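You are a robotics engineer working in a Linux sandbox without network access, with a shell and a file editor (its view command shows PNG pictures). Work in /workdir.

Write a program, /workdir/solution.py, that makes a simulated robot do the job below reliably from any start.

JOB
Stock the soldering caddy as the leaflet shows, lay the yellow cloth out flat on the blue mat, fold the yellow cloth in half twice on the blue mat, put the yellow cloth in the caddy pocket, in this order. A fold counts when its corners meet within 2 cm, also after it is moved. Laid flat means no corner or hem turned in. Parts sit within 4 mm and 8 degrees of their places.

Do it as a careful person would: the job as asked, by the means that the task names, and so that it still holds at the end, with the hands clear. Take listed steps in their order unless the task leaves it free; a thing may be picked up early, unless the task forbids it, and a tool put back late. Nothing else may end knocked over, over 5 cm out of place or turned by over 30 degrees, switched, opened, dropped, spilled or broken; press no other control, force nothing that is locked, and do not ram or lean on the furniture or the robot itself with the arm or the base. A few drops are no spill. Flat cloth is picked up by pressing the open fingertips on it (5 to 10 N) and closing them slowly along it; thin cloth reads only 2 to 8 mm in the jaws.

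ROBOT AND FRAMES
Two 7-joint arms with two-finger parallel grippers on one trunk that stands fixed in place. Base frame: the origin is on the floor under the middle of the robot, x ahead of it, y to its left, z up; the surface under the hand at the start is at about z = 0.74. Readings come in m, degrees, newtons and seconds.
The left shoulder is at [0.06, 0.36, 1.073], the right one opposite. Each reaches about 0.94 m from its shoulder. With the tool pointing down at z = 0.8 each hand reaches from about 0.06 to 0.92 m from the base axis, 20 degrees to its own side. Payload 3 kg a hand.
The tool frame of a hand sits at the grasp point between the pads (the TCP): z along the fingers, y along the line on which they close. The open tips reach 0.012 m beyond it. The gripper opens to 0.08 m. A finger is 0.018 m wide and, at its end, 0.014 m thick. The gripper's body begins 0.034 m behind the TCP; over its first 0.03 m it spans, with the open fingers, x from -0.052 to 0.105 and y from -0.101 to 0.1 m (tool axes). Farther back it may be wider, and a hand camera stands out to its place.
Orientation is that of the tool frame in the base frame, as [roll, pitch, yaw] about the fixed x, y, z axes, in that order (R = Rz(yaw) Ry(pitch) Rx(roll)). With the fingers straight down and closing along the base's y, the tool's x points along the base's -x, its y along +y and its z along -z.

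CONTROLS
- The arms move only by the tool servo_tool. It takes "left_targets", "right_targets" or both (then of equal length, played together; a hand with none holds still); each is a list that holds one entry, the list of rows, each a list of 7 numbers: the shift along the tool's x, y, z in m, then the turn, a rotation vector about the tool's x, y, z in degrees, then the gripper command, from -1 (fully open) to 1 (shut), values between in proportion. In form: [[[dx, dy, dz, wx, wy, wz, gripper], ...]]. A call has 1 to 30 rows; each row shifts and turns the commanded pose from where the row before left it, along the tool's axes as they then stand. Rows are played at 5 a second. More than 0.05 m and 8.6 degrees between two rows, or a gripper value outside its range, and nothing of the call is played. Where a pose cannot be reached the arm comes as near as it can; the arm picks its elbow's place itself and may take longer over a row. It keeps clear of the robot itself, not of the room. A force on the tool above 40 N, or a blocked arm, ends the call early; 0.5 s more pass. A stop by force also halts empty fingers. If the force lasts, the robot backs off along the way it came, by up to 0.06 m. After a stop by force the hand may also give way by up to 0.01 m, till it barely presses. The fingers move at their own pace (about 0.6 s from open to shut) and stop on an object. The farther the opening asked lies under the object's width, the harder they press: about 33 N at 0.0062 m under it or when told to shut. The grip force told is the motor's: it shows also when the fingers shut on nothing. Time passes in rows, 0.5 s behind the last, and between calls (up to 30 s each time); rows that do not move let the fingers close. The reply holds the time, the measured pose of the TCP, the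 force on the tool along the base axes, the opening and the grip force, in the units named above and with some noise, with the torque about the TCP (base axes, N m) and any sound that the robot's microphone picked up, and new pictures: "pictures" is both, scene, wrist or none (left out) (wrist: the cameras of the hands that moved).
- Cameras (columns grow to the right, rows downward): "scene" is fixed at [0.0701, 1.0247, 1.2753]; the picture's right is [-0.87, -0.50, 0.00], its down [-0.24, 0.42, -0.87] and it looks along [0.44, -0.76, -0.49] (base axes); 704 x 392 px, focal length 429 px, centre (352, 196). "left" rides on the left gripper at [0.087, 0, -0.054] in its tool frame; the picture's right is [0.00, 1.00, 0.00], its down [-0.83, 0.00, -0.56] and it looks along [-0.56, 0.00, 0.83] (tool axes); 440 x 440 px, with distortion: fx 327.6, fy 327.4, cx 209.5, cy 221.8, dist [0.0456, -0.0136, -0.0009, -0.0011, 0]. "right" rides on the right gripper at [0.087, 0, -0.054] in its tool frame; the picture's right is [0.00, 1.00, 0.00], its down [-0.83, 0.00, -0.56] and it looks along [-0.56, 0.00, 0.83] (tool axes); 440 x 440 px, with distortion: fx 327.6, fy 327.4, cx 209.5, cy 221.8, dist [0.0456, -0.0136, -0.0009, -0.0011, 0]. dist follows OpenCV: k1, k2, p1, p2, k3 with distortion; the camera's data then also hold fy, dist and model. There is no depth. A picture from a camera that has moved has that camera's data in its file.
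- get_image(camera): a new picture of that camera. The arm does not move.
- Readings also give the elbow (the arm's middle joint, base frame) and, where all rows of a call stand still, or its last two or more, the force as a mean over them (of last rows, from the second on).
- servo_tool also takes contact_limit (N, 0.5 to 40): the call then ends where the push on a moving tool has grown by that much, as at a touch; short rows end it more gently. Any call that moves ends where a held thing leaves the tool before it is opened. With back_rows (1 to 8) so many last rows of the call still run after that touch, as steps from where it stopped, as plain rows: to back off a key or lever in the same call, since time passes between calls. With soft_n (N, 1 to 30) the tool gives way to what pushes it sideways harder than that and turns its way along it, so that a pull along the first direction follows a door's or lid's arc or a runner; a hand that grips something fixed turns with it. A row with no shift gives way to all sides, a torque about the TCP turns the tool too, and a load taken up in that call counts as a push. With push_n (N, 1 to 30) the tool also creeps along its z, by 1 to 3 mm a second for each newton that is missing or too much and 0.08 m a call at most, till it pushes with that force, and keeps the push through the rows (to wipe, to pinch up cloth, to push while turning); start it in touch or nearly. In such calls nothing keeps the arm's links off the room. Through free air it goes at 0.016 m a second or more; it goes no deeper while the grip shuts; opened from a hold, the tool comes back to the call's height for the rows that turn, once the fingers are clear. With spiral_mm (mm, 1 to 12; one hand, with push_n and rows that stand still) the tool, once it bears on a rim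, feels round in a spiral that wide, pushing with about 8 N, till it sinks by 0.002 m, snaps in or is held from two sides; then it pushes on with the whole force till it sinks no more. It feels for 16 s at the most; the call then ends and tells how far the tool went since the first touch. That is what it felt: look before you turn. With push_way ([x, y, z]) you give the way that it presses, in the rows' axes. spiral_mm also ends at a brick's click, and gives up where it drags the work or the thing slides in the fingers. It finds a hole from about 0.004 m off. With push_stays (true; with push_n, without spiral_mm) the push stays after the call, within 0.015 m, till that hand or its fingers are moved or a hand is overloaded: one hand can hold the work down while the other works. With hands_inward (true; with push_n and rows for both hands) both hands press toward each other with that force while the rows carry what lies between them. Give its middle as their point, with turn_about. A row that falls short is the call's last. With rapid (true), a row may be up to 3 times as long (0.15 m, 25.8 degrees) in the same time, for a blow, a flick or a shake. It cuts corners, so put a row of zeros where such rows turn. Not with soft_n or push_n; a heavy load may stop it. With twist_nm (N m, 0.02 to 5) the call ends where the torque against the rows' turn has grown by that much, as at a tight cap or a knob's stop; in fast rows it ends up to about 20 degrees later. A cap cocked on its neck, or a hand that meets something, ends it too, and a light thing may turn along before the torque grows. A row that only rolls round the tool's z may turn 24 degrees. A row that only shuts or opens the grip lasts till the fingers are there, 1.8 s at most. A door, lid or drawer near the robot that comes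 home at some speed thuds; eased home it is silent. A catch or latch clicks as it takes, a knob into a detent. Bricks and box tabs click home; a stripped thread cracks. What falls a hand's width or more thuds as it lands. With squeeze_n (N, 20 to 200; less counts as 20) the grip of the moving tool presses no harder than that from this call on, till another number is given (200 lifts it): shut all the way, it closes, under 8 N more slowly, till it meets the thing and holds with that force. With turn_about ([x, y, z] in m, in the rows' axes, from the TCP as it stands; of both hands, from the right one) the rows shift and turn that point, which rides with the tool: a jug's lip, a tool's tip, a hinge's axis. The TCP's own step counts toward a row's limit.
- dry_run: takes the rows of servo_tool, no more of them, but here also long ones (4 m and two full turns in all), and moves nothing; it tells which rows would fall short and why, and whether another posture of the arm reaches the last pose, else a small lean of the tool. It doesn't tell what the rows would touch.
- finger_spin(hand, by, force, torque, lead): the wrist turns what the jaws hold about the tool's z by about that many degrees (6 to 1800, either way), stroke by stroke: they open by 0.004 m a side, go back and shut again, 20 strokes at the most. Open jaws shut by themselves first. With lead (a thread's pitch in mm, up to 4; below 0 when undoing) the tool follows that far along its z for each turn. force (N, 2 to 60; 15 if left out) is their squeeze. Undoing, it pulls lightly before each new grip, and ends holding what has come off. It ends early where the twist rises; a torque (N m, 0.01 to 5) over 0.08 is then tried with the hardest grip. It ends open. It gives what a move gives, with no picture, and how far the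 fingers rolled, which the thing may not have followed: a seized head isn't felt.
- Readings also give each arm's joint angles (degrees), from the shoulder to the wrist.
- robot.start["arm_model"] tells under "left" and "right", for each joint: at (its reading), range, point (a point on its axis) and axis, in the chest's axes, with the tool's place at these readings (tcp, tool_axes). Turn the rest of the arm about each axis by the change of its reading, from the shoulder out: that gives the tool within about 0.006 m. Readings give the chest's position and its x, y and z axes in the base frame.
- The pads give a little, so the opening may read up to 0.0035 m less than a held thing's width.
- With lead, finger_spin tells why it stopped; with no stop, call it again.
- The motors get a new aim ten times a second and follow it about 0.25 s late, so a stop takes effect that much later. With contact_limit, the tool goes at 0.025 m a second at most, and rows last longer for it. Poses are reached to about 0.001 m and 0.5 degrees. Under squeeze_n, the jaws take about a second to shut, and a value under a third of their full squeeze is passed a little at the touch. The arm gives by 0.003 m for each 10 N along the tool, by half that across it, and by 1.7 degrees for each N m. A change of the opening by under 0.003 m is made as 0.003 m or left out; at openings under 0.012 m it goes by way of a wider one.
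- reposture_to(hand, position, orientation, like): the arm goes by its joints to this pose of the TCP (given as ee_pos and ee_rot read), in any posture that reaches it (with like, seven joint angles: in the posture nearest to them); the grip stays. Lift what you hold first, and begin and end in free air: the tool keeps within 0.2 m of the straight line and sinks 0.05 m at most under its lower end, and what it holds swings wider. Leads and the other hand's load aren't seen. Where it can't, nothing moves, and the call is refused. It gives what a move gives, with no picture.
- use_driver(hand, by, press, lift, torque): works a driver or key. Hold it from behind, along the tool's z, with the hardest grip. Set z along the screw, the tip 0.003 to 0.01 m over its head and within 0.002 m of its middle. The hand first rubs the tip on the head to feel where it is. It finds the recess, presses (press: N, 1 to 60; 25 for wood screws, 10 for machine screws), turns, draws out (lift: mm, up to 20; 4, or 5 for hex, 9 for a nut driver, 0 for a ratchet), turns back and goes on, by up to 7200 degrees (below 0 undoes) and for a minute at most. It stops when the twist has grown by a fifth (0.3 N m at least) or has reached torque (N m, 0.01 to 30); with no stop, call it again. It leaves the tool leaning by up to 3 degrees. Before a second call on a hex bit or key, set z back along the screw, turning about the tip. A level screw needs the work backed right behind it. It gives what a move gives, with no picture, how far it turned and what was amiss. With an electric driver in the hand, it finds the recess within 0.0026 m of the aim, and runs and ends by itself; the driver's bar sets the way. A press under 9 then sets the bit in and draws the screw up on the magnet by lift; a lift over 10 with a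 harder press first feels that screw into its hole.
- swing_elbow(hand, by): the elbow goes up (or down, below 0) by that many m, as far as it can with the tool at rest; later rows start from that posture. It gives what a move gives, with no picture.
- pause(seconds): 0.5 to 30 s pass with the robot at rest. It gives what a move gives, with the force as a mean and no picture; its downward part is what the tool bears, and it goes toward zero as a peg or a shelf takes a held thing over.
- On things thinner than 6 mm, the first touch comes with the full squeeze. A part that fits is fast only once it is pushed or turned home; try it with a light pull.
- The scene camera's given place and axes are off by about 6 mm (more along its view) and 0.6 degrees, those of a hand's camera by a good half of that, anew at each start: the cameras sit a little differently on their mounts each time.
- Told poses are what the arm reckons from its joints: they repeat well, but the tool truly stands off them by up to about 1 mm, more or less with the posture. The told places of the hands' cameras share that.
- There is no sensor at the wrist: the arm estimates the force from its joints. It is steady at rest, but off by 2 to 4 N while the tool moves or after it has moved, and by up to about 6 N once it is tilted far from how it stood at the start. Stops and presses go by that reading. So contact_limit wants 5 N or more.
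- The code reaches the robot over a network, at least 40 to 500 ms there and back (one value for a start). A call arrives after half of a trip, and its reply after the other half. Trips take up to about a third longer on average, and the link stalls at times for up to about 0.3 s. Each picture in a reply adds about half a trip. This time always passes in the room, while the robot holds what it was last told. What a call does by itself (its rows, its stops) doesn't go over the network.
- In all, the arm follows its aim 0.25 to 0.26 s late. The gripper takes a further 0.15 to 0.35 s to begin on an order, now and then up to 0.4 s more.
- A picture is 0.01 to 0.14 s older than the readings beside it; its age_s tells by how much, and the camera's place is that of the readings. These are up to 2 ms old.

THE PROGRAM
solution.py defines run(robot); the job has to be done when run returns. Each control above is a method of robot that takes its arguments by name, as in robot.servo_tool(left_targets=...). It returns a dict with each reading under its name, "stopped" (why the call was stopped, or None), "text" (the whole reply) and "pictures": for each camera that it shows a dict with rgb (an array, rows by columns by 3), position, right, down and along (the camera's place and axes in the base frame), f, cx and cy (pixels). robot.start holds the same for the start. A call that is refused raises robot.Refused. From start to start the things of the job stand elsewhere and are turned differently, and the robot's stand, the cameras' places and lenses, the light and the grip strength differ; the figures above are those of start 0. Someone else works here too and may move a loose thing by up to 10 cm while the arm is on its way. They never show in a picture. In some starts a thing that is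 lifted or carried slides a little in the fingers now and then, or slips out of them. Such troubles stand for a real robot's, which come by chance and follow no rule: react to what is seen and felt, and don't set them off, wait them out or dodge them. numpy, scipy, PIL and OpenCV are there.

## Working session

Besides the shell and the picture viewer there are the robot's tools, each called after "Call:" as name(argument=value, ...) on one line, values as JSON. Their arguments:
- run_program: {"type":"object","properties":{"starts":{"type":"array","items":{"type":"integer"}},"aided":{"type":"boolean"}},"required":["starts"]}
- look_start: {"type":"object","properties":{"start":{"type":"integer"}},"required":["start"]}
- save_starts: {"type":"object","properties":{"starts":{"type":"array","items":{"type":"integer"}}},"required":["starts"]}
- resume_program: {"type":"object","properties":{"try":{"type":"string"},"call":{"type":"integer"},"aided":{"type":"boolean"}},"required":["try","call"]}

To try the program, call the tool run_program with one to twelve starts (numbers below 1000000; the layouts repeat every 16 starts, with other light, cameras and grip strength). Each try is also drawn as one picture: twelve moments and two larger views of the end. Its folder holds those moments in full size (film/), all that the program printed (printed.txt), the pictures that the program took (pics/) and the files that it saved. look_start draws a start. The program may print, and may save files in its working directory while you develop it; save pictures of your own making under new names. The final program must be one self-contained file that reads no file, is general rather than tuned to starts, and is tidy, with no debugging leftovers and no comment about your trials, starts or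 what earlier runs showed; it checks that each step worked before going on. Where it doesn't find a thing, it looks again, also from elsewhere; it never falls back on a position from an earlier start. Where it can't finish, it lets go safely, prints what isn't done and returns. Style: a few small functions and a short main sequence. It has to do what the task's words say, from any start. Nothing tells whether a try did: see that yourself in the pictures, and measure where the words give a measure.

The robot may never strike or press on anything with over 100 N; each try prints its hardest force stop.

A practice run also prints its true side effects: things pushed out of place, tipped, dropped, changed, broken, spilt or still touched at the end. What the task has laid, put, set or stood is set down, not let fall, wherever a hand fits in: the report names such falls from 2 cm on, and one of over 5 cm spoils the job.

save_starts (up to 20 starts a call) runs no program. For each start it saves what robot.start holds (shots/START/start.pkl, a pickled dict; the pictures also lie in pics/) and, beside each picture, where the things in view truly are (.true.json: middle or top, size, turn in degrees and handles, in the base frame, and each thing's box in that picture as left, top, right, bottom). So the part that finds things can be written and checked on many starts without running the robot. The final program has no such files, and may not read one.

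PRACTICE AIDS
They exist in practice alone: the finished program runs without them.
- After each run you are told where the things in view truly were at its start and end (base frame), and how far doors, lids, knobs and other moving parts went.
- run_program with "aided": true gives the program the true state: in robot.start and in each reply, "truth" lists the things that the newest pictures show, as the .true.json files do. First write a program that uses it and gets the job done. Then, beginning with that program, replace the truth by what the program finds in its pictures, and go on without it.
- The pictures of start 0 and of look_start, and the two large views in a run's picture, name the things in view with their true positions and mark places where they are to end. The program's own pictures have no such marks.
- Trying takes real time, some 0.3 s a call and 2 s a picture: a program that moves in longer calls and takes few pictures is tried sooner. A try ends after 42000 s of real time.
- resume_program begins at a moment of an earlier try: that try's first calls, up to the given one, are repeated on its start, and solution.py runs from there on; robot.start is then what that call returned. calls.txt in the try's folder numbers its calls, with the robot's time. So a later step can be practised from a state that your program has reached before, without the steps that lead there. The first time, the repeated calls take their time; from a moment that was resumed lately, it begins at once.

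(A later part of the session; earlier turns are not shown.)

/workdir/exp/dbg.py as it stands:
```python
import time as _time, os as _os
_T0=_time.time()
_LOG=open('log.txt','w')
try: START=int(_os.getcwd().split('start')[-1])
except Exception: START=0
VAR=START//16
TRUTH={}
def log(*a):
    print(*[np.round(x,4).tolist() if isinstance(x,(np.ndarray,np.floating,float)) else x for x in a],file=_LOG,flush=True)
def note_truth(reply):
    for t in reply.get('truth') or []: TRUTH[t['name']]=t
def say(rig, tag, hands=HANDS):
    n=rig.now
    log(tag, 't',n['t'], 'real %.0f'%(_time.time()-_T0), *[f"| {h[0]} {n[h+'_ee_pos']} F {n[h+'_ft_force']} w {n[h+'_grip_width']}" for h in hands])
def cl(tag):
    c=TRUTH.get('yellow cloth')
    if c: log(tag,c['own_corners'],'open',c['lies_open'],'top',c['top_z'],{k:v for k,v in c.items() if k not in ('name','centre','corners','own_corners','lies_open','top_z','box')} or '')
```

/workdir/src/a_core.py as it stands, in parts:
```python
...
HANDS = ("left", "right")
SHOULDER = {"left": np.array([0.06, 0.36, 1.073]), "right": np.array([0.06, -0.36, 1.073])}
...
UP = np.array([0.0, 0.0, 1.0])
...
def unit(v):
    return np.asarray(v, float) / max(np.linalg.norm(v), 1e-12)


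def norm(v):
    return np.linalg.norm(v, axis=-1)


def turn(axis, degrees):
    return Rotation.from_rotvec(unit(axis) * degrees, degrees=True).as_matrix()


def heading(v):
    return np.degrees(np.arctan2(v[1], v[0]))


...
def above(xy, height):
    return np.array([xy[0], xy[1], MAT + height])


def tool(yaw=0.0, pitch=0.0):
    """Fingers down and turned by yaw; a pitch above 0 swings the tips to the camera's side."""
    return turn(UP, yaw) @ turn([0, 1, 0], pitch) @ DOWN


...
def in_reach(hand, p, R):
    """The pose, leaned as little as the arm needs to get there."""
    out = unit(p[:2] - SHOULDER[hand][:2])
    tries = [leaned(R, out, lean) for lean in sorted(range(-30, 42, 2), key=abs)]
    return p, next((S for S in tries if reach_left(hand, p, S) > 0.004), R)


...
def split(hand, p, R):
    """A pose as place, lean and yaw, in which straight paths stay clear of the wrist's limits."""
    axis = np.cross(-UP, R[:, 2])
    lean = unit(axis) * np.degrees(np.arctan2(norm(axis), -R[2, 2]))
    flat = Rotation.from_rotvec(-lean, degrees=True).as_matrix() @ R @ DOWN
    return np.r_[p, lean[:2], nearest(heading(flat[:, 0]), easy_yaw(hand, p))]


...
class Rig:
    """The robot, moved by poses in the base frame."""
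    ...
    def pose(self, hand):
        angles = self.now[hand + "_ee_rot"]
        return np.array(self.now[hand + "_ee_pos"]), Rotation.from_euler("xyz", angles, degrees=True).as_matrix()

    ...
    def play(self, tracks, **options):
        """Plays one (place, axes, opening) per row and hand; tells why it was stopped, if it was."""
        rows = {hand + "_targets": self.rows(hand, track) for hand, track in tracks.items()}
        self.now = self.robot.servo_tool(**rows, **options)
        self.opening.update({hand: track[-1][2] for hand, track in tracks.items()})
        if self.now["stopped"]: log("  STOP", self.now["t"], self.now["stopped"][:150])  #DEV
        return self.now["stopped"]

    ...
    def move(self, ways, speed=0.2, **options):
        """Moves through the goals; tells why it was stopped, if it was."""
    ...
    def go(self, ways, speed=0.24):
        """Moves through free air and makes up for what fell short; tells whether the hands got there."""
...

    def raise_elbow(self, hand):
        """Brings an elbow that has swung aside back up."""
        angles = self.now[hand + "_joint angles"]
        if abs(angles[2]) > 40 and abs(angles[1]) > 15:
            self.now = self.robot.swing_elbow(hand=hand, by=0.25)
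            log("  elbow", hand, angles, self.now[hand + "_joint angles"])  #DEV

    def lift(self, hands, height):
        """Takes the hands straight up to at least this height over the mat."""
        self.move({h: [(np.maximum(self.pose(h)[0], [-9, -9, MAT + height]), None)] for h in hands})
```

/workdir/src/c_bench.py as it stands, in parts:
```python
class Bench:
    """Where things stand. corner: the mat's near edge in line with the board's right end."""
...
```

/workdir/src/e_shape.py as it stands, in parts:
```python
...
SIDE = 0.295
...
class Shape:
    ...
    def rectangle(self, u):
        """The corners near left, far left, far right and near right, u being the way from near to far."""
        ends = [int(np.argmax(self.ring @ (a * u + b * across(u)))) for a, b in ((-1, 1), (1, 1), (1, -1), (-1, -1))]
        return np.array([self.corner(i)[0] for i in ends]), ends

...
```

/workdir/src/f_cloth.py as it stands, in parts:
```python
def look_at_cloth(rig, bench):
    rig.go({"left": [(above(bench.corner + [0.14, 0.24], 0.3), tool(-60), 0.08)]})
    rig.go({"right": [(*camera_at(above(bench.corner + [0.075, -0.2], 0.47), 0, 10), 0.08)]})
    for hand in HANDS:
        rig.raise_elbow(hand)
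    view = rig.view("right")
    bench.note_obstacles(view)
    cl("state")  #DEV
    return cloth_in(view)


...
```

```bash
cd /workdir && sed -n 60,285p src/e_cloth.py
```

```text
        return self.area > 0.955 * SIDE ** 2 and abs(sides - SIDE).max() < 0.014 and max(missing) < 0.007 and max(dents) < 0.014


def cloth_in(view):
    outlines, _ = cv2.findContours(yellow(view).astype(np.uint8), cv2.RETR_EXTERNAL, cv2.CHAIN_APPROX_NONE)
    points = view.on_level(max(outlines, key=cv2.contourArea)[:, 0], MAT + 0.002)[:, :2]
    return Shape(points)


def look_at_cloth(rig, bench):
    rig.go({"right": [(*camera_at(above(bench.corner + [0.075, -0.2], 0.47), 0, 10), 0.08)],
            "left": [(above(bench.corner + [0.14, 0.24], 0.3), tool(-60), 0.08)]})
    view = rig.view("right")
    bench.note_obstacles(view)
    cl("state")  #DEV
    return cloth_in(view)


# ---------------------------------------------------------------- the cloth: taking it and laying it

class Pinch:
    """A grip on the cloth's edge: one finger on the mat outside it, the other on the cloth."""

    def __init__(self, hand, point, normal, camera_side):
        self.hand, self.point, self.normal = hand, point, normal
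        self.yaw = heading(across(normal) * -np.sign(across(normal) @ camera_side))
        self.start = point - normal * (BITE - GAP) / 2
        self.end = point - normal * BITE

    def pose(self, xy, height):
        return in_reach(self.hand, above(xy, height), leaned(tool(self.yaw), -self.normal, ROLL))

    def margin(self, bench):
        """The least room that the reach, the leaflet, the board and the mat's edge leave to this grip."""
        p, R = above(self.start, 0.014), tool(self.yaw)
        finger = self.point + self.normal * (GAP + 0.014)
        wrist = abs(nearest(self.yaw - easy_yaw(self.hand, p), 0))
        return min(reach_left(self.hand, p) + 0.01, bench.room_for_hand(p, R), bench.room_on_mat(finger), (150 - wrist) / 1000)


def pinch_up(rig, pinches):
    """Presses the open fingers on the cloth's edge and shuts them toward the inner one."""
    if not rig.go({g.hand: [(*g.pose(g.start, 0.1), BITE + GAP)] for g in pinches}):
        return False
    if rig.move({g.hand: [g.pose(g.start, 0.04), g.pose(g.start, 0.032), g.pose(g.start, 0.024), g.pose(g.start, 0.021)] for g in pinches}):
        return False
    shut = np.r_[np.zeros(4), np.arange(0.007, BITE + GAP - 0.012, 0.007) / (BITE + GAP), 1, 1, 1]
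    moved = np.r_[0, 0, shut[:-2]]
    rig.play({g.hand: [(rig.pose(g.hand)[0] + np.r_[g.end - g.start, 0] * m, rig.pose(g.hand)[1], (BITE + GAP) * (1 - s))
                       for s, m in zip(shut, moved)] for g in pinches}, push_n=PUSH, pictures="wrist")
    if any(rig.width(g.hand) > 0.016 for g in pinches):
        rig.play({g.hand: [(*rig.pose(g.hand), 0)] * 3 for g in pinches})
    say(rig, "pinched", [g.hand for g in pinches])  #DEV
    return holds_cloth(rig, [g.hand for g in pinches])


def holds_cloth(rig, hands):
    return all(rig.width(hand) > 0.0009 for hand in hands)


def let_go(rig, hands, way=np.zeros(2), flipped=False):
    """Opens the fingers so that the hem between them unrolls along the way."""
    say(rig, "let go flipped %s" % flipped, hands)  #DEV
    wide = BITE + GAP
    if flipped:
        steps = [(0, 0, 0.03), (0, 0, 0.03)] + [(s, 0, 0.03) for s in np.arange(0.014, BITE + 0.03, 0.012)]
    else:
        opening = np.linspace(0.02, wide, 6)
        steps = [(s / 2, 0, w) for s, w in zip(np.r_[0, 0, opening], np.r_[opening, wide, wide])]
    steps += [(steps[-1][0], up, steps[-1][2]) for up in (0.02, 0.06, 0.1, 0.14)]
    rig.play({h: [(rig.pose(h)[0] + np.r_[way * s, up], rig.pose(h)[1], opening) for s, up, opening in steps] for h in hands})


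def sweep(rig, bench, shape, tried):
    """Lifts the cloth by a tip with one hand and draws it out, so that a corner of it trails."""
    grips = []
    for i in shape.tips or [0]:
        out = shape.line(i - 15, i + 15)[1]
        grip = Pinch("right", shape[i] - out * 0.006, out, -toward(easy_yaw("right", above(shape[i], 0))))
        worth = shape.corner(i)[1] + 8 * norm(shape[i] - shape.middle) - sum(norm(shape[i] - p) < 0.06 for p in tried)
        grips.append((worth + 30 * min(grip.margin(bench), 0), grip))
    grip = max(grips, key=lambda pair: pair[0])[1]
    log("  sweep", grip.point)  #DEV
    end, way = bench.corner + [0.31, -0.32], unit([1, -1])
    if not pinch_up(rig, [grip]):
        let_go(rig, ["right"])
        return [grip.point]
    R = tool(nearest(grip.yaw + heading(way) - heading(grip.normal), easy_yaw("right", above(end, 0)), 180))
    rig.go({"right": [(above(grip.end, 0.06), None), (above(shape.middle, 0.25), None), in_reach("right", above(end - way * 0.43, 0.38), R)]})
    rig.move({"right": [(above(end - way * 0.04, 0.042), R), (above(end, 0.026), R)]})
    let_go(rig, ["right"], way)
    return [end + way * BITE / 2]


def spread_choices(shape):
    """Pairs of places on the outline to lift the cloth by, each with its worth; the first is a corner."""
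    looks = {i: shape.corner(i)[1] for i in shape.tips}
    for i, s in itertools.product(shape.tips, (-1, 1)):
        first = shape.line(i + 3 * s, i + 15 * s)
        for k in range(76, 200):
            j = i + k * s
            length, other = norm(shape[j] - shape[i]), looks.get(j % len(shape.ring))
            if other is not None and -0.04 < length - SIDE < 0.02:
                worth = looks[i] + other + (0.2 + looks[i] * other) * np.exp(-((length - SIDE + 0.005) / 0.02) ** 2)
                yield worth - 8 * shape.waviness(i, j), True, first, shape.line(j - 15 * s, j - 3 * s)
            elif k % 4 == 0 and 0.17 < length < 0.28 and shape.waviness(j - 14, j + 14) < 0.008:
                worth = 1.5 * looks[i] - 2 * abs(length - 0.21) - 10 * shape.waviness(j - 14, j + 14)
                yield worth - 5 * shape.waviness(i, j), False, first, shape.line(j - 9, j + 9)


def plan_spread(rig, shape, bench, tried):
    """The best two grips that the hands can take, and the hand at the corner."""
    plans = []
    for (worth, whole, *places), hands in itertools.product(spread_choices(shape), (HANDS, HANDS[::-1])):
        apart = places[0][0] - places[1][0]
        grips = {h: Pinch(h, *place, apart * s) for h, place, s in zip(hands, places, (1, -1))}
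        line = nearest(heading(grips["left"].point - grips["right"].point), 80)
        if -12 < line < 165 and norm(grips["left"].end - grips["right"].end) > 0.13:
            worth -= abs(line - 70) / 600 + (0.45 if hands[0] == "right" and not whole else 0)
            worth -= sum(0.2 * (norm(g.point - p) < 0.05) for g in grips.values() for p in tried)
            plans.append((worth, whole, grips, "left" if whole else hands[0]))
    plans = (plan for plan in sorted(plans, key=lambda plan: -plan[0]) if min(g.margin(bench) for g in plan[2].values()) > 0)
    refused = []
    for worth, whole, grips, lead in plans:
        points = np.array([grips[h].point for h in HANDS])
        if len(refused) < 8 and all(abs(points - others).max() > 0.02 for others in refused):
            if rig.can_reach({h: [g.pose(g.start, 0.1), g.pose(g.end, 0.014)] for h, g in grips.items()}):
                log("  plan", worth, whole, lead, points, len(refused))  #DEV
                return worth, whole, grips, lead
            refused.append(points)


def spread(rig, shape, grips, lead, lay, whole):
    """Lifts the cloth with both hands till it hangs free and lays it down from far to near."""
    if not pinch_up(rig, grips.values()):
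        let_go(rig, HANDS)
        return [g.point for g in grips.values()]
    corner, u = lay
    left, right = (rig.pose(h)[0][:2] for h in HANDS)
    half, line = norm(left - right) / 2, nearest(heading(left - right), 80)
    taut = max(half, min(half + 0.01, SIDE / 2 - INSET - 0.004)) if whole else half
    end = corner + u * BITE - across(u) * (INSET + taut if lead == "left" else SIDE - INSET - taut)

    def both(middle, height, angle, half=taut):
        return {h: in_reach(h, above(middle + toward(angle) * half * s, height), tool(grips[h].yaw + angle - line))
                for h, s in zip(HANDS, (1, -1))}

    def carry(path, speed):
        poses = [both(*stage) for stage in path]
        return rig.move({h: [pose[h] for pose in poses] for h in HANDS}, speed)

    start, top, angle = (left + right) / 2, end + u * (0.37 - BITE), heading(u) + 90
    lifted = start + (shape.middle - start) * 0.5
    carry([(start, 0.05, line, half), (lifted, 0.26, line)]
          + [(lifted + (top - lifted) * s, 0.34, line + (angle - line) * s) for s in (0.2, 0.4, 0.6, 0.8, 1)], 0.2)
    say(rig, "hang"); rig.robot.get_image(camera="right")  #DEV
    drop = np.linspace([0.355 - BITE, 0.325 - BITE], [0.035, 0.038], 4)
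    carry([(end + u * s, z, angle) for s, z in (*drop, (0, 0.018))], 0.16)
    let_go(rig, HANDS, -u, flipped=grips[lead].normal @ across(toward(line)) < 0)
    return [rig.pose(h)[0][:2] for h in HANDS]


def lay_flat(rig, bench):
    """Works the cloth open step by step; gives its shape once it lies flat where it can be folded."""
    tried = []
    for attempt in range(7):
        shape = look_at_cloth(rig, bench)
        lay = bench.place_for_cloth()
        if shape.is_flat(lay[1]) or (attempt > 4 and shape.area > 0.92 * SIDE ** 2):
            return shape
        plan = plan_spread(rig, shape, bench, tried) if shape.area > 0.33 * SIDE ** 2 else None
        if plan and plan[0] > -0.2:
            _, whole, grips, lead = plan
            tried = spread(rig, shape, grips, lead, lay if whole else (lay[0] + [0.02, -0.025], lay[1]), whole)
        else:
            tried = sweep(rig, bench, shape, tried)


def fold(rig, pinches, targets, layers):
    """Carries the pinched edge over in an arc and lays it on the target points."""
    if not pinch_up(rig, pinches):
        return let_go(rig, [g.hand for g in pinches])
    ways = {}
    for g, target in zip(pinches, targets):
        start, way = rig.pose(g.hand)[0][:2], unit(target - g.point)
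        end = target - way * BITE
        ways[g.hand] = [in_reach(g.hand, above(start + (end - start) * (1 - np.cos(a)) / 2,
                                               0.016 + (0.0025 * layers) * a / np.pi + 0.4 * norm(end - start) * np.sin(a)), tool(g.yaw))
                        for a in np.linspace(0, np.pi, 15)[1:]]
    rig.move(ways, 0.12, pictures='wrist')
    let_go(rig, list(ways), way, flipped=True)


def fold_twice(rig, bench, shape):
    u = bench.place_for_cloth()[1]
    (near_left, far_left, far_right, near_right), _ = shape.rectangle(u)
    u, v = unit(far_left + far_right - near_left - near_right), unit(far_left - far_right)
    pinches = [Pinch("left", far_left - v * INSET, u, v), Pinch("right", far_right + v * INSET, u, -v)]
    log("  margins", [g.margin(bench) for g in pinches])  #DEV
    w = unit(near_left - near_right)
    fold(rig, pinches, [near_left - w * INSET, near_right + w * INSET], 2)
    shape = look_at_cloth(rig, bench)
    (near_left, far_left, far_right, near_right), _ = shape.rectangle(u)
    log("  once", shape.rectangle(u)[0])  #DEV
    fold(rig, [Pinch("right", (near_right + far_right) / 2, -v, -u)], [(near_left + far_left) / 2], 4)
    shape = look_at_cloth(rig, bench)
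    log("  twice", shape.rectangle(u)[0])  #DEV
    return shape, u


def pocket_cloth(rig, bench, shape, u):
    (near_left, far_left, far_right, near_right), _ = shape.rectangle(u)
    grip = Pinch("right", (near_left + far_left) / 2, across(u), -u)
    if not pinch_up(rig, [grip]):
        return let_go(rig, ["right"])
    way = np.array([1.0, 0.0])
    end, R = bench.pocket - way * (0.07 - BITE), tool(90)
    rig.go({"right": [(above(grip.end - across(u) * 0.02, 0.05), None), (above(shape.middle, 0.18), None), (above(end + way * 0.12, 0.19), R)]}, 0.16)
    rig.move({"right": [(above(end + way * s, z), R) for s, z in ((0.12, 0.15), (0.02, 0.06), (0, 0.042))]}, 0.1)
    steps = [(0, 0, 0.024), (0, 0, 0.024), (0.011, 0, 0.024), (0.024, 0.003, 0.024), (0.03, 0.03, 0.03), (0.03, 0.07, 0.04)]
    rig.play({"right": [(rig.pose("right")[0] + np.r_[-way * s, up], R, opening) for s, up, opening in steps]})
    rig.go({"right": [camera_at(above(bench.pocket - [0.1, 0], 0.35), 0, 15)]})
    rig.view("right")
    cl("pocket")  #DEV
```

View /workdir/start0/pics/000_scene.png

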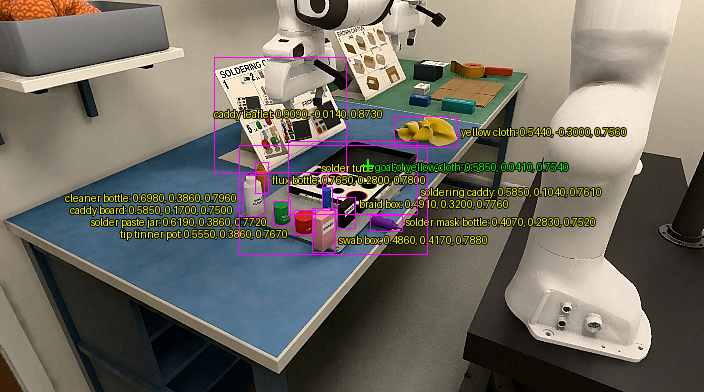

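```bash
cd /workdir && cat off.py fake.py m.py seq.py build.sh; ls runs | head -100 | tr '\n' ' '; ls shots/0 shots/0/pics; python3 -c "
import json,glob
for f in glob.glob('shots/0/pics/*.true.json')[:1]:
    print(f); print(json.dumps(json.load(open(f)))[:5000])"
```

```text
# offline helpers: load solution.py as a module, load saved pictures as shots
import json,glob,os,cv2,numpy as np,importlib.util,sys
os.makedirs('/tmp/off',exist_ok=True); _c=os.getcwd(); os.chdir('/tmp/off')
spec=importlib.util.spec_from_file_location('S','/workdir/solution.py'); S=importlib.util.module_from_spec(spec); spec.loader.exec_module(S); os.chdir(_c)
def shot(f):
    j=json.load(open(f[:-3]+'json')); d={k:(np.array(v) if isinstance(v,list) else v) for k,v in j.items()}
    d['rgb']=np.ascontiguousarray(cv2.imread(f)[:,:,::-1]); return d
def view(f): return S.View(shot(f),np.zeros(6))
def start_truth(s):
    T={}
    for f in glob.glob(f'/workdir/shots/{s%16}/pics/*.true.json'):
        d=json.load(open(f)); d=d if isinstance(d,list) else d.get('things',d)
        for t in d: T[t['name']]=t
    return T
def pics(run,cam='right'): return sorted(glob.glob(run+f'/pics/*{cam}.png'),key=lambda f:int(os.path.basename(f).split('_')[0]))
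def grid(ims,cols,out='/workdir/v/m.png'):
    ims=list(ims)
    while len(ims)%cols: ims.append(ims[0]*0)
    cv2.imwrite(out,np.vstack([np.hstack(ims[i:i+cols]) for i in range(0,len(ims),cols)]))
# smoke test: a robot that only integrates rows and hands out saved pictures
from off import *
import pickle
from scipy.spatial.transform import Rotation as Ro
class Fake:
    class Refused(Exception): pass
    def __init__(s,start,files):
        s.start=pickle.load(open(f'/workdir/shots/{start%16}/start.pkl','rb')); s.start['truth']=list(start_truth(start).values()); s.n=dict(s.start); s.files=list(files); s.calls=0
    def servo_tool(s,**k):
        s.calls+=1; n=dict(s.n)
        for h in('left','right'):
            if h+'_targets' in k:
                rows=k[h+'_targets'][0]; assert 1<=len(rows)<=30,len(rows)
                p=np.array(n[h+'_ee_pos']); R=Ro.from_euler('xyz',n[h+'_ee_rot'],degrees=True)
                for r in rows:
                    assert np.linalg.norm(r[:3])<=.05 and np.linalg.norm(r[3:6])<=8.6,r
                    p=p+R.apply(r[:3]); R=R*Ro.from_rotvec(r[3:6],degrees=True); assert p[2]>.7525,p
                n[h+'_ee_pos']=p.round(4).tolist(); n[h+'_ee_rot']=R.as_euler('xyz',degrees=True).round(2).tolist(); n[h+'_grip_width']=max(.002,(1-r[6])*.04)
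        if 'left_targets' in k and 'right_targets' in k: assert len(k['left_targets'][0])==len(k['right_targets'][0])
        n['t']=round(n['t']+len(rows)/5+.7,1); s.n=n; return n
    def swing_elbow(s,**k): return s.n
    def dry_run(s,**k): return {'text':'every row is in reach'}
    def get_image(s,camera):
        if s.n[camera+'_ee_pos'][2]>1.1 and len(s.files)>1 or not hasattr(s,'f'): s.f=s.files.pop(0)
        return {'pictures':{camera:shot(s.f)}}
if __name__=='__main__':
    r=Fake(49,[f'runs/010_start49/pics/{k:03d}_right.png' for k in (80,89,97,97,97)])
    S.corner_below=lambda rig,hand,way,outward: rig.pose(hand)[0][:2]+way*.07+outward*.018
    S.note_truth(r.start); S.run(r); print(r.calls,r.n['t']); print(open('/tmp/off/log.txt').read()[-1500:])
#!/usr/bin/env python3
# montage: m.py RUNPREFIX [from to] [cols] [scale] [filter]
import sys,glob,cv2,numpy as np,os
run=sorted(glob.glob('runs/'+sys.argv[1]+'*'))[0]
a=int(sys.argv[2]) if len(sys.argv)>2 else 1; b=int(sys.argv[3]) if len(sys.argv)>3 else 9999
cols=int(sys.argv[4]) if len(sys.argv)>4 else 4; sc=float(sys.argv[5]) if len(sys.argv)>5 else .8
flt=sys.argv[6] if len(sys.argv)>6 else ''
ims=[]
for f in sorted(glob.glob(run+'/pics/*.png'),key=lambda f:(int(os.path.basename(f).split('_')[0]),f)):
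    n=os.path.basename(f); k=int(n.split('_')[0])
    if not a<=k<=b or flt not in n: continue
    im=cv2.imread(f)
    if 'scene' in n:
        h=int(im.shape[0]*440/im.shape[1]); im=np.vstack([cv2.resize(im,(440,h),interpolation=cv2.INTER_AREA),np.zeros((440-h,440,3),np.uint8)])
    else: im=im[::-1,::-1]
    im=cv2.resize(im,None,fx=sc,fy=sc,interpolation=cv2.INTER_AREA if sc<1 else cv2.INTER_CUBIC)
    cv2.putText(im,n[:-4],(3,im.shape[0]-5),0,.45,(0,255,255),1); ims.append(im)
while len(ims)%cols: ims.append(ims[0]*0)
cv2.imwrite('v/m.png',np.vstack([np.hstack(ims[i:i+cols]) for i in range(0,len(ims),cols)]))
#!/usr/bin/env python3
# rectified overhead pictures (camera higher than 1.15) of each start of a run, one row per start
from off import *
rows=[];Z=int(sys.argv[2]) if len(sys.argv)>2 else 200
for run in sorted(glob.glob('runs/'+sys.argv[1]+'*'),key=lambda r:(int(r.split('start')[1])//16,int(r.split('start')[1]))):
    s=int(run.split('start')[1]); b=np.array(start_truth(s)['caddy board']['centre'][:2])-[.185,.25]; ims=[]
    gx,gy=np.meshgrid(np.linspace(.44,-.03,Z),np.linspace(.03,-.44,Z),indexing='ij'); P=np.stack([gx+b[0],gy+b[1],gx*0+.742],-1)
    for f in pics(run)[1:]:
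        v=view(f)
        if v.at[2]>1.15 and v.R[2,2]<-.85 and abs(v.at[1]-b[1]+.2)<.04:
            m=v.pixels(P).astype(np.float32); im=cv2.remap(cv2.GaussianBlur(v.rgb[:,:,::-1],(0,0),.6),m[...,0],m[...,1],cv2.INTER_LINEAR)
            cv2.putText(im,f'{s}:'+os.path.basename(f)[:3],(3,12),0,.4,(0,0,255),1); ims.append(im)
    rows.append(ims[int(sys.argv[4]) if len(sys.argv)>4 else 0:])
n=min(max(map(len,rows)),int(sys.argv[3]) if len(sys.argv)>3 else 9)
cv2.imwrite('v/m.png',np.vstack([np.hstack((r+[np.zeros((Z,Z,3),np.uint8)]*n)[:n]) for r in rows]))
#!/bin/bash
cd /workdir; for f in "$@"; do cat $f; echo; echo; done > solution.py; python3 -m py_compile solution.py && wc -l solution.py
002_start0 003_start0 004_start1 004_start11 004_start15 004_start3 004_start4 004_start8 005_start0 006_start0 006_start12 006_start2 006_start5 006_start6 006_start8 007_start2 008_start0 008_start13 008_start2 008_start5 008_start7 008_start9 009_start0 009_start17 009_start19 009_start2 009_start23 009_start26 009_start5 009_start6 009_start8 010_start0 010_start19 010_start2 010_start22 010_start28 010_start37 010_start39 010_start42 010_start49 010_start59 010_start61 010_start8 011_start0 011_start1 011_start2 011_start3 011_start4 012_start49 013_start49 014_start49 015_start49 shots/0:
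pics
start.pkl

shots/0/pics:
000_left.json
000_left.png
000_left.true.json
000_right.json
000_right.png
000_right.true.json
000_scene.json
000_scene.png
000_scene.true.json
shots/0/pics/000_scene.true.json
{"time_s": 0.0, "things": [{"name": "cleaner bottle", "centre": [0.698, 0.386, 0.796], "size": [0.04, 0.04, 0.092], "yaw": -94.0, "tilt": 0, "foot_top_z": [0.75, 0.842], "box": [243, 175, 264, 216]}, {"name": "flux bottle", "centre": [0.765, 0.28, 0.78], "size": [0.028, 0.028, 0.081], "yaw": 42.0, "tilt": 0, "foot_top_z": [0.74, 0.821], "box": [255, 162, 268, 193]}, {"name": "solder paste jar", "centre": [0.619, 0.386, 0.772], "size": [0.034, 0.034, 0.044], "yaw": -90.0, "tilt": 0, "foot_top_z": [0.75, 0.794], "box": [273, 201, 290, 225]}, {"name": "solder tube", "centre": [0.535, 0.329, 0.789], "size": [0.02, 0.02, 0.078], "yaw": -87.0, "tilt": 0, "foot_top_z": [0.75, 0.828], "box": [322, 187, 332, 210]}, {"name": "tip tinner pot", "centre": [0.555, 0.386, 0.767], "size": [0.045, 0.045, 0.035], "yaw": -90.0, "tilt": 0, "foot_top_z": [0.75, 0.785], "box": [294, 210, 315, 234]}, {"name": "solder mask bottle", "centre": [0.407, 0.283, 0.752], "size": [0.024, 0.024, 0.072], "yaw": 90.0, "tilt": 90, "foot_top_z": [0.735, 0.768], "box": [370, 215, 402, 231]}, {"name": "swab box", "centre": [0.486, 0.417, 0.788], "size": [0.042, 0.024, 0.076], "yaw": 84.0, "tilt": 0, "foot_top_z": [0.75, 0.826], "box": [312, 208, 335, 252]}, {"name": "braid box", "centre": [0.491, 0.32, 0.776], "size": [0.048, 0.018, 0.052], "yaw": -90.0, "tilt": 0, "foot_top_z": [0.75, 0.802], "box": [337, 197, 355, 228]}, {"name": "yellow cloth", "centre": [0.544, -0.3, 0.756], "corners": [[0.467, -0.223, 0.741], [0.486, -0.403, 0.749], [0.624, -0.31, 0.746], [0.612, -0.225, 0.764]], "top_z": 0.791, "own_corners":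 [[0.636, -0.247, 0.742], [0.602, -0.327, 0.741], [0.504, -0.332, 0.741], [0.467, -0.223, 0.741]], "lies_open": 0.32, "box": [394, 116, 457, 147]}, {"name": "blue mat", "top": [0.795, 0.095, 0.74], "size": [1.181, 0.79], "yaw": 90.0}, {"name": "caddy pocket", "top": [0.585, 0.041, 0.754], "size": [0.2, 0.202], "yaw": -90.0}, {"name": "soldering caddy", "centre": [0.585, 0.104, 0.761], "size": [0.336, 0.212, 0.022], "yaw": -90.0, "tilt": 0, "foot_top_z": [0.75, 0.772], "box": [288, 141, 417, 214]}, {"name": "caddy board", "centre": [0.585, 0.17, 0.75], "size": [0.5, 0.27, 0.02], "yaw": -90.0, "tilt": 0, "foot_top_z": [0.74, 0.76], "box": [239, 145, 427, 254]}, {"name": "caddy leaflet", "centre": [0.909, -0.014, 0.873], "size": [0.42, 0.193, 0.265], "yaw": -92.0, "tilt": 0, "foot_top_z": [0.74, 1.005], "box": [214, 57, 346, 172]}]}
```

```bash
cd /workdir && grep -h STOP runs/0{09,10,12,13,14,15}*/log.txt | cut -c1-200 | head -30; cat runs/015_start49/log.txt | cut -c1-260 | head -12; sed -n 55,64p runs/010_start49/calls.txt | cut -c1-200
```

```text
  STOP 165.3 stopped in row 12 (left hand): the held thing left the tool; the commanded pose is now the measured one
  STOP 198.0 stopped in row 12 (right hand): the held thing left the tool; the commanded pose is now the measured one
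  STOP 87.4 stopped in row 14 (left hand): the force on the tool passed its limit at 48 N (the readings are from after the stop); the commanded pose is now the me
  STOP 98.3 stopped in row 11 (right hand): the held thing left the tool; the commanded pose is now the measured one
  STOP 125.9 stopped in row 3 (right hand): the force on the tool passed its limit at 40 N (the readings are from after the stop); the commanded pose is now the me
  STOP 168.2 stopped in row 9 (right hand): the force on the tool passed its limit at 44 N (the readings are from after the stop); the commanded pose is now the me
  STOP 3.6 stopped in row 9 (right hand): the arm was blocked (forearm on something outside); the commanded pose is now the measured one
  STOP 45.2 stopped in row 12 (right hand): the force on the tool passed its limit at 52 N (the readings are from after the stop); the commanded pose is now the m
  STOP 97.6 stopped in row 12 (right hand): the arm was blocked (forearm on the other arm); the commanded pose is now the measured one
  STOP 158.6 stopped in row 15 (right hand): the force on the tool passed its limit at 62 N (the readings are from after the stop); the commanded pose is now the m
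  STOP 180.5 stopped in row 15 (right hand): the force on the tool passed its limit at 51 N (the readings are from after the stop); the commanded pose is now the m
  STOP 88.3 stopped in row 14 (right hand): the arm was blocked (forearm on the other arm); the commanded pose is now the measured one
  STOP 90.9 stopped in row 8 (left hand): the arm was blocked (arm near the other arm); the commanded pose is now the measured one
  STOP 131.3 stopped in row 16 (right hand): the force on the tool passed its limit at 52 N (the readings are from after the stop); the commanded pose is now the m
  STOP 153.4 stopped in row 8 (right hand): the force on the tool passed its limit at 49 N (the readings are from after the stop); the commanded pose is now the me
  STOP 81.6 stopped in row 9 (right hand): the force on the tool passed its limit at 78 N (the readings are from after the stop); the commanded pose is now the me
  STOP 145.6 stopped in row 8 (right hand): the force on the tool passed its limit at 84 N (the readings are from after the stop); the commanded pose is now the me
  STOP 12.6 stopped in row 12 (right hand): the force on the tool passed its limit at 47 N (the readings are from after the stop); the commanded pose is now the m
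  STOP 31.8 stopped in row 6 (right hand): the force on the tool passed its limit at 47 N (the readings are from after the stop); the commanded pose is now the me
  STOP 72.9 stopped in row 9 (right hand): the force on the tool passed its limit at 78 N (the readings are from after the stop); the commanded pose is now the me
  STOP 93.8 stopped in row 8 (right hand): the force on the tool passed its limit at 51 N (the readings are from after the stop); the commanded pose is now the me
  STOP 130.8 stopped in row 9 (right hand): the force on the tool passed its limit at 58 N (the readings are from after the stop); the commanded pose is now the me
  STOP 69.0 stopped in row 5 (right hand): the force on the tool passed its limit at 68 N (the readings are from after the stop); the commanded pose is now the me
  STOP 225.6 stopped in row 14 (right hand): the force on the tool passed its limit at 48 N (the readings are from after the stop) (hand on the other arm); the com
  STOP 143.9 stopped in row 13 (right hand): the force on the tool passed its limit at 55 N (the readings are from after the stop); the commanded pose is now the m
  STOP 164.7 stopped in row 13 (right hand): the force on the tool passed its limit at 69 N (the readings are from after the stop); the commanded pose is now the m
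  STOP 11.2 stopped in row 12 (right hand): the force on the tool passed its limit at 53 N (the readings are from after the stop); the commanded pose is now the m
  STOP 160.8 stopped in row 14 (left hand): the force on the tool passed its limit at 49 N (the readings are from after the stop); the commanded pose is now the me
  STOP 193.7 stopped in row 5 (right hand): the force on the tool passed its limit at 75 N (the readings are from after the stop); the commanded pose is now the me
  STOP 237.4 stopped in row 13 (right hand): the force on the tool passed its limit at 73 N (the readings are from after the stop); the commanded pose is now the m
  elbow left [-90.3, 47.9, 112.5, 137.4, -45.9, 72.5, -11.4] [-130.5, 19.4, 145.0, 140.6, -13.1, 56.3, -36.6]
  elbow right [-46.5, -19.6, 59.8, 115.9, 18.5, 84.8, 6.8] [-41.1, -17.0, 55.7, 116.1, 15.9, 84.0, 9.0]
state [[0.37, -0.34, 0.746], [0.387, -0.059, 0.755], [0.661, -0.05, 0.75], [0.663, -0.342, 0.741]] open 0.97 top 0.755 
pinched t 178.9 real 1111 | l [0.617, -0.0609, 0.7537] F [0.2, 0.8, 6.2] w 0.0029 | r [0.617, -0.3223, 0.7536] F [3.7, 0.8, 7.0] w 0.0026
  below [0.6, -0.22] [[0.6916, -0.1246], [0.5402, -0.3547]]
  true [[0.53, -0.354, 0.741], [0.674, -0.111, 0.741], [0.603, -0.065, 0.828], [0.461, -0.311, 0.816]] open 0.52 top 0.83 
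let go flipped False t 191.0 real 1211 | l [0.6512, -0.1109, 0.7628] F [-4.3, -0.7, 6.4] w 0.0026 | r [0.507, -0.3285, 0.7593] F [0.2, 1.2, -1.7] w 0.0026
  elbow left [-54.0, -36.7, 62.1, 139.4, 35.8, 64.5, -74.3] [-18.3, -19.2, 30.5, 141.4, 11.6, 55.6, -55.6]
state [[0.542, -0.362, 0.742], [0.675, -0.11, 0.741], [0.68, -0.12, 0.746], [0.522, -0.358, 0.744]] open 0.46 top 0.759 
once gaps [0.012, 0.02, 0.279, 0.285, 0.286, 0.291]
[[0.5933, -0.0464], [0.7052, -0.1171], [0.5702, -0.3652], [0.4414, -0.3099]]
  SHORT 211.4 {'left': [-0.02, 0.059, 0.04, 1.908, 1.983, -4.866]}
55 146.0 s servo_tool
56 146.2 s get_image
57 150.1 s servo_tool
58 157.7 s servo_tool
59 162.9 s servo_tool
60 163.0 s get_image
61 167.5 s servo_tool
62 169.2 s servo_tool
63 172.9 s servo_tool
64 176.6 s servo_tool
```

```bash
cd /workdir && ls runs/015_start49 runs/015_start49/film; tail -5 runs/014_start49/calls.txt | cut -c1-300;  grep -n -i "force\|stop" runs/01[234]_start49/calls.txt | cut -c1-400 | head
```

```text
runs/015_start49:
calls.txt
film
film.png
log.txt
pics
printed.txt
solution.py

runs/015_start49/film:
00_0s.png
01_19s.png
02_32s.png
03_56s.png
04_74s.png
05_100s.png
06_115s.png
07_141s.png
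08_163s.png
09_196s.png
10_225s.png
11_260s.png
89 225.5 s get_image
90 228.1 s servo_tool
91 228.3 s get_image
92 231.8 s servo_tool
93 232.0 s get_image
```

```bash
cd /workdir && python3 - <<'E'
import re
s=open('src/a_core.py').read()
a=s.index('    def raise_elbow'); b=s.index('    def lift(')
s=s[:a]+'''    def unwind(self, hand):
        """Brings an elbow that has swung aside back up; the hand must be in free air."""
        angles, (p, R) = self.now[hand + "_joint angles"], self.pose(hand)
        if abs(angles[2]) < 25 and abs(angles[4]) < 25:
            return
        side, out = 1 if hand == "right" else -1, heading(p[:2] - SHOULDER[hand][:2])
        like = [side * out, 0, 0, 120, 0, 60, side * (out - split(hand, p, R)[5])]
        try:
            self.now = self.robot.reposture_to(hand=hand, position=self.now[hand + "_ee_pos"], orientation=self.now[hand + "_ee_rot"],
                                               like=[float(a) for a in like])
            log("  unwind", hand, angles, self.now[hand + "_joint angles"])  #DEV
        except self.robot.Refused as why:
            log("  unwind refused", why)  #DEV
            pass

'''+s[b:]
open('src/a_core.py','w').write(s)
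s=open('src/e_shape.py').read().replace('rig.raise_elbow(hand)','rig.unwind(hand)'); open('src/e_shape.py','w').write(s)
s=open('fake.py').read().replace('def swing_elbow','def reposture_to'); open('fake.py','w').write(s)
E
cat > exp/e11.py <<'E'
LEAN,OVER,DROP=14,0.003,.014
def spread4(tag):
    c=np.array(TRUTH['yellow cloth']['own_corners']); log(tag,'gaps',np.sort([norm(c[i]-c[j]) for i in range(4) for j in range(i)]).round(3))
def top_pinch(rig, poses, wide, push=7, step=.004):
    for h in sorted(poses,key=lambda h:h=='left'):
        xy,R=poses[h]; rig.go({h:[(*in_reach(h,above(xy,.08),R),wide)]})
    rig.move({h:[in_reach(h,above(xy,z),R) for z in (.04,.032,.026,.023)] for h,(xy,R) in poses.items()})
    ws=np.r_[[wide]*4,np.arange(wide-step,.012,-step),.012]
    rig.play({h:[(*rig.pose(h),w) for w in ws] for h in poses},push_n=push,squeeze_n=20,pictures='wrist'); say(rig,'gathered',poses)
    rig.play({h:[(rig.pose(h)[0]+[0,0,.001],rig.pose(h)[1],0)]*5 for h in poses},pictures='wrist'); say(rig,'shut',poses)
def carry(rig,hands,stages,speed,**k):
    P={h:rig.pose(h) for h in hands}; mid=np.mean([P[h][0][:2] for h in hands],0)
    return rig.move({h:[in_reach(h,above(xy+(turn(UP,t)@np.r_[P[h][0][:2]-mid,0])[:2],z),turn(UP,t)@P[h][1]) for xy,z,t in stages] for h in hands},speed,**k)
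def lay(rig,hands,end,way,t,hang,floor=0,over=.03):
    mid=np.mean([rig.pose(h)[0][:2] for h in hands],0); top=end-way*(hang+over)
    carry(rig,hands,[(mid,.06,0),(mid,hang+.04,0)],.1,pictures='wrist')
    carry(rig,hands,[(mid+(top-mid)*s,hang+.04+floor*2,t*s) for s in(.25,.5,.75,1)],.12,pictures='both')
    carry(rig,hands,[(top+way*.01,hang+.01+floor,0),(end-way*.015,.04+floor,0),(end,.022+floor,0)],.08,pictures='wrist')
    rig.play({h:[(*rig.pose(h),.03)]*4 for h in hands},pictures='wrist')
    rig.play({h:[(rig.pose(h)[0]+np.r_[way*s,up],rig.pose(h)[1],.03) for s,up in((.01,0),(.02,0),(.03,0),(.04,.003),(.04,.03),(.04,.07))] for h in hands},pictures='wrist')
def run(robot):
    rig=Rig(robot); bench=Bench(np.array([.535,.27])); u=np.array([1.,0])
    shape=look_at_cloth(rig,bench)
    (nl,fl,fr,nr),_=shape.rectangle(u); log(shape.rectangle(u)[0])
    l,r=(nl+fl)/2,(nr+fr)/2; v=unit(l-r); W=.04
    top_pinch(rig,{'left':(l-v*.014,tool(heading(-v))),'right':(r+v*.014,tool(heading(v)))},W)
    lay(rig,HANDS,bench.corner+[.12,-.2],-u,90-heading(v),SIDE/2-W/2+.012)
    shape=look_at_cloth(rig,bench); spread4('once')
    (nl,fl,fr,nr),_=shape.rectangle(u); log(shape.rectangle(u)[0])
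    c=(nl+fl+fr+nr)/4; v=unit(nl+fl-nr-fr)
    top_pinch(rig,{'right':(c,tool(heading(v)-90))},W)
    lay(rig,['right'],bench.corner+[.14,-.2],-u,90-(heading(v)-90),SIDE/2-W/2+.012)
    shape=look_at_cloth(rig,bench); spread4('twice')
E
./build.sh src/a_core.py src/b_view.py exp/dbg.py src/c_bench.py src/e_shape.py exp/e11.py && python3 fake.py | tail -12
```

```text
421 solution.pyTraceback (most recent call last):
  File "/workdir/fake.py", line 29, in <module>
    S.note_truth(r.start); S.run(r); print(r.calls,r.n['t']); print(open('/tmp/off/log.txt').read()[-1500:])
                           ~~~~~^^^
  File "/workdir/solution.py", line 409, in run
    shape=look_at_cloth(rig,bench)
          ^^^^^^^^^^^^^
NameError: name 'look_at_cloth' is not defined
```

```bash
cd /workdir && sed -i 's/rig.raise_elbow(hand)/rig.unwind(hand)/' src/f_cloth.py && ./build.sh src/a_core.py src/b_view.py exp/dbg.py src/c_bench.py src/e_shape.py src/f_cloth.py exp/e11.py && python3 fake.py | tail -12
```

```text
554 solution.py
state [[0.702, -0.122, 0.744], [0.647, -0.193, 0.741], [0.547, -0.156, 0.741], [0.551, -0.037, 0.741]] open 0.28 top 0.795 
[[0.3881, -0.055], [0.661, -0.0417], [0.6621, -0.3408], [0.3725, -0.3403]]
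gathered t 15.2 real 0 | l [0.5242, -0.0624, 0.763] F [0.0, -0.1, 0.1] w 0.012000000000000002 | r [0.5176, -0.3265, 0.763] F [0.0, 0.0, 0.1] w 0.012000000000000002
shut t 16.9 real 0 | l [0.5242, -0.0624, 0.764] F [0.0, -0.1, 0.1] w 0.002 | r [0.5176, -0.3265, 0.764] F [0.0, 0.0, 0.1] w 0.002
state [[0.702, -0.122, 0.744], [0.647, -0.193, 0.741], [0.547, -0.156, 0.741], [0.551, -0.037, 0.741]] open 0.28 top 0.795 
once gaps [0.09, 0.107, 0.119, 0.159, 0.173, 0.183]
[[0.3883, -0.0519], [0.5306, -0.0453], [0.5263, -0.3468], [0.3819, -0.3468]]
gathered t 41.3 real 0 | r [0.4568, -0.1977, 0.763] F [0.0, 0.0, 0.1] w 0.012000000000000002
shut t 43.0 real 0 | r [0.4568, -0.1977, 0.764] F [0.0, 0.0, 0.1] w 0.002
state [[0.702, -0.122, 0.744], [0.647, -0.193, 0.741], [0.547, -0.156, 0.741], [0.551, -0.037, 0.741]] open 0.28 top 0.795 
twice gaps [0.09, 0.107, 0.119, 0.159, 0.173, 0.183]
```

Call:
resume_program(try="010_start49", call=59, aided=true)

```text
start 49: the program ran to its end; ended at 241 s after 30 calls; force stops 1, the hardest at 48 N; side effects: none; picture: runs/016_start49/film.png
truly, at the start (base frame, m): cleaner bottle middle [0.62, 0.485, 0.796], turned 93.0 degrees; flux bottle middle [0.615, 0.404, 0.79], turned -68.0 degrees; solder paste jar middle [0.519, 0.408, 0.772], turned -145.0 degrees; solder tube middle [0.556, 0.461, 0.789], turned -54.0 degrees; tip tinner pot middle [0.533, 0.529, 0.765], turned -121.0 degrees; solder mask bottle middle [0.408, 0.534, 0.776], turned 127.0 degrees; swab box middle [0.638, 0.538, 0.778], turned 165.0 degrees; braid box middle [0.36, 0.431, 0.749], turned -52.0 degrees; yellow cloth middle [0.592, -0.141, 0.757], its own corners [[0.702, -0.122, 0.744], [0.647, -0.193, 0.741], [0.547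, -0.156, 0.741], [0.551, -0.037, 0.741]], 28% lying open; blue mat top [0.745, 0.195, 0.74], turned 90.0 degrees; caddy pocket top [0.535, 0.141, 0.754], turned -90.0 degrees; soldering caddy middle [0.535, 0.204, 0.761], turned -90.0 degrees; caddy board middle [0.535, 0.27, 0.75], turned -90.0 degrees
truly, at the end (base frame, m): cleaner bottle middle [0.62, 0.485, 0.796], turned 93.0 degrees; flux bottle middle [0.615, 0.404, 0.79], turned -68.0 degrees; solder paste jar middle [0.519, 0.408, 0.772], turned -145.0 degrees; solder tube middle [0.556, 0.461, 0.789], turned -54.0 degrees; tip tinner pot middle [0.533, 0.529, 0.765], turned -121.0 degrees; solder mask bottle middle [0.408, 0.534, 0.776], turned 127.0 degrees; swab box middle [0.638, 0.538, 0.778], turned 165.0 degrees; braid box middle [0.36, 0.431, 0.749], turned -52.0 degrees; yellow cloth middle [0.542, -0.195, 0.75], its own corners [[0.642, -0.215, 0.744], [0.636, -0.224, 0.744], [0.634, -0.186, 0.741], [0.621, -0.167, 0.741]], 27% lying open; blue mat top [0.745, 0.195, 0.74], turned 90.0 degrees; caddy pocket top [0.535, 0.141, 0.754], turned -90.0 degrees; soldering caddy middle [0.535, 0.204, 0.761], turned -90.0 degrees; caddy board middle [0.535, 0.27, 0.75], turned -90.0 degrees; caddy leaflet middle [0.871, 0.162, 0.873], turned -104.0 degrees
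truly, parts that move: brown carton left bottom flap turns from 90 (shut) to 0 (open) degrees: 0 at the start, 0 to 0 on the way, 0 at the end; brown carton left wall turns from 90 (shut) to 0 (open) degrees: 2 at the start, 2 to 2 on the way, 2 at the end
```

```bash
cd /workdir && cut -c1-230 runs/016_start49/log.txt; ./m.py 016_start49 60 999 6 .62
```

```text
  unwind left [-90.3, 47.9, 112.5, 137.4, -45.9, 72.5, -11.4] [12.6, -15.8, 0.6, 140.8, 0.0, 55.1, -46.7]
  unwind right [-46.5, -19.7, 59.7, 115.9, 18.5, 84.8, 6.7] [27.5, -9.0, -6.1, 116.6, 2.3, 81.6, 20.9]
state [[0.37, -0.34, 0.746], [0.387, -0.059, 0.755], [0.661, -0.05, 0.75], [0.663, -0.342, 0.741]] open 0.97 top 0.755 
[[0.3886, -0.0554], [0.6601, -0.0427], [0.6618, -0.3406], [0.3718, -0.3411]]
  STOP 184.2 stopped in row 9 (right hand): the force on the tool passed its limit at 48 N (the readings are from after the stop); the commanded pose is now the me
gathered t 184.2 real 78 | l [0.5244, -0.0638, 0.7541] F [-3.8, 1.6, 0.7] w 0.019 | r [0.517, -0.3266, 0.7543] F [-2.4, 0.6, -0.5] w 0.0185
shut t 186.8 real 103 | l [0.5241, -0.0636, 0.7543] F [-3.6, 1.9, -0.1] w 0.0 | r [0.5171, -0.3263, 0.7546] F [-2.3, -0.5, -1.3] w 0.0024
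state [[0.577, -0.376, 0.742], [0.441, -0.227, 0.754], [0.648, -0.143, 0.75], [0.589, -0.36, 0.746]] open 0.41 top 0.807 
once gaps [0.02, 0.199, 0.202, 0.223, 0.225, 0.244]
[[0.51, -0.1314], [0.6467, -0.1344], [0.585, -0.3766], [0.4523, -0.3175]]
gathered t 219.5 real 298 | r [0.5502, -0.2395, 0.7558] F [-0.7, -1.0, 7.7] w 0.0122
shut t 221.7 real 322 | r [0.5497, -0.2395, 0.7563] F [-0.3, 0.4, 5.4] w 0.0038
state [[0.642, -0.215, 0.744], [0.636, -0.224, 0.744], [0.634, -0.186, 0.741], [0.621, -0.167, 0.741]] open 0.27 top 0.774 
twice gaps [0.011, 0.023, 0.03, 0.038, 0.052, 0.059]
```

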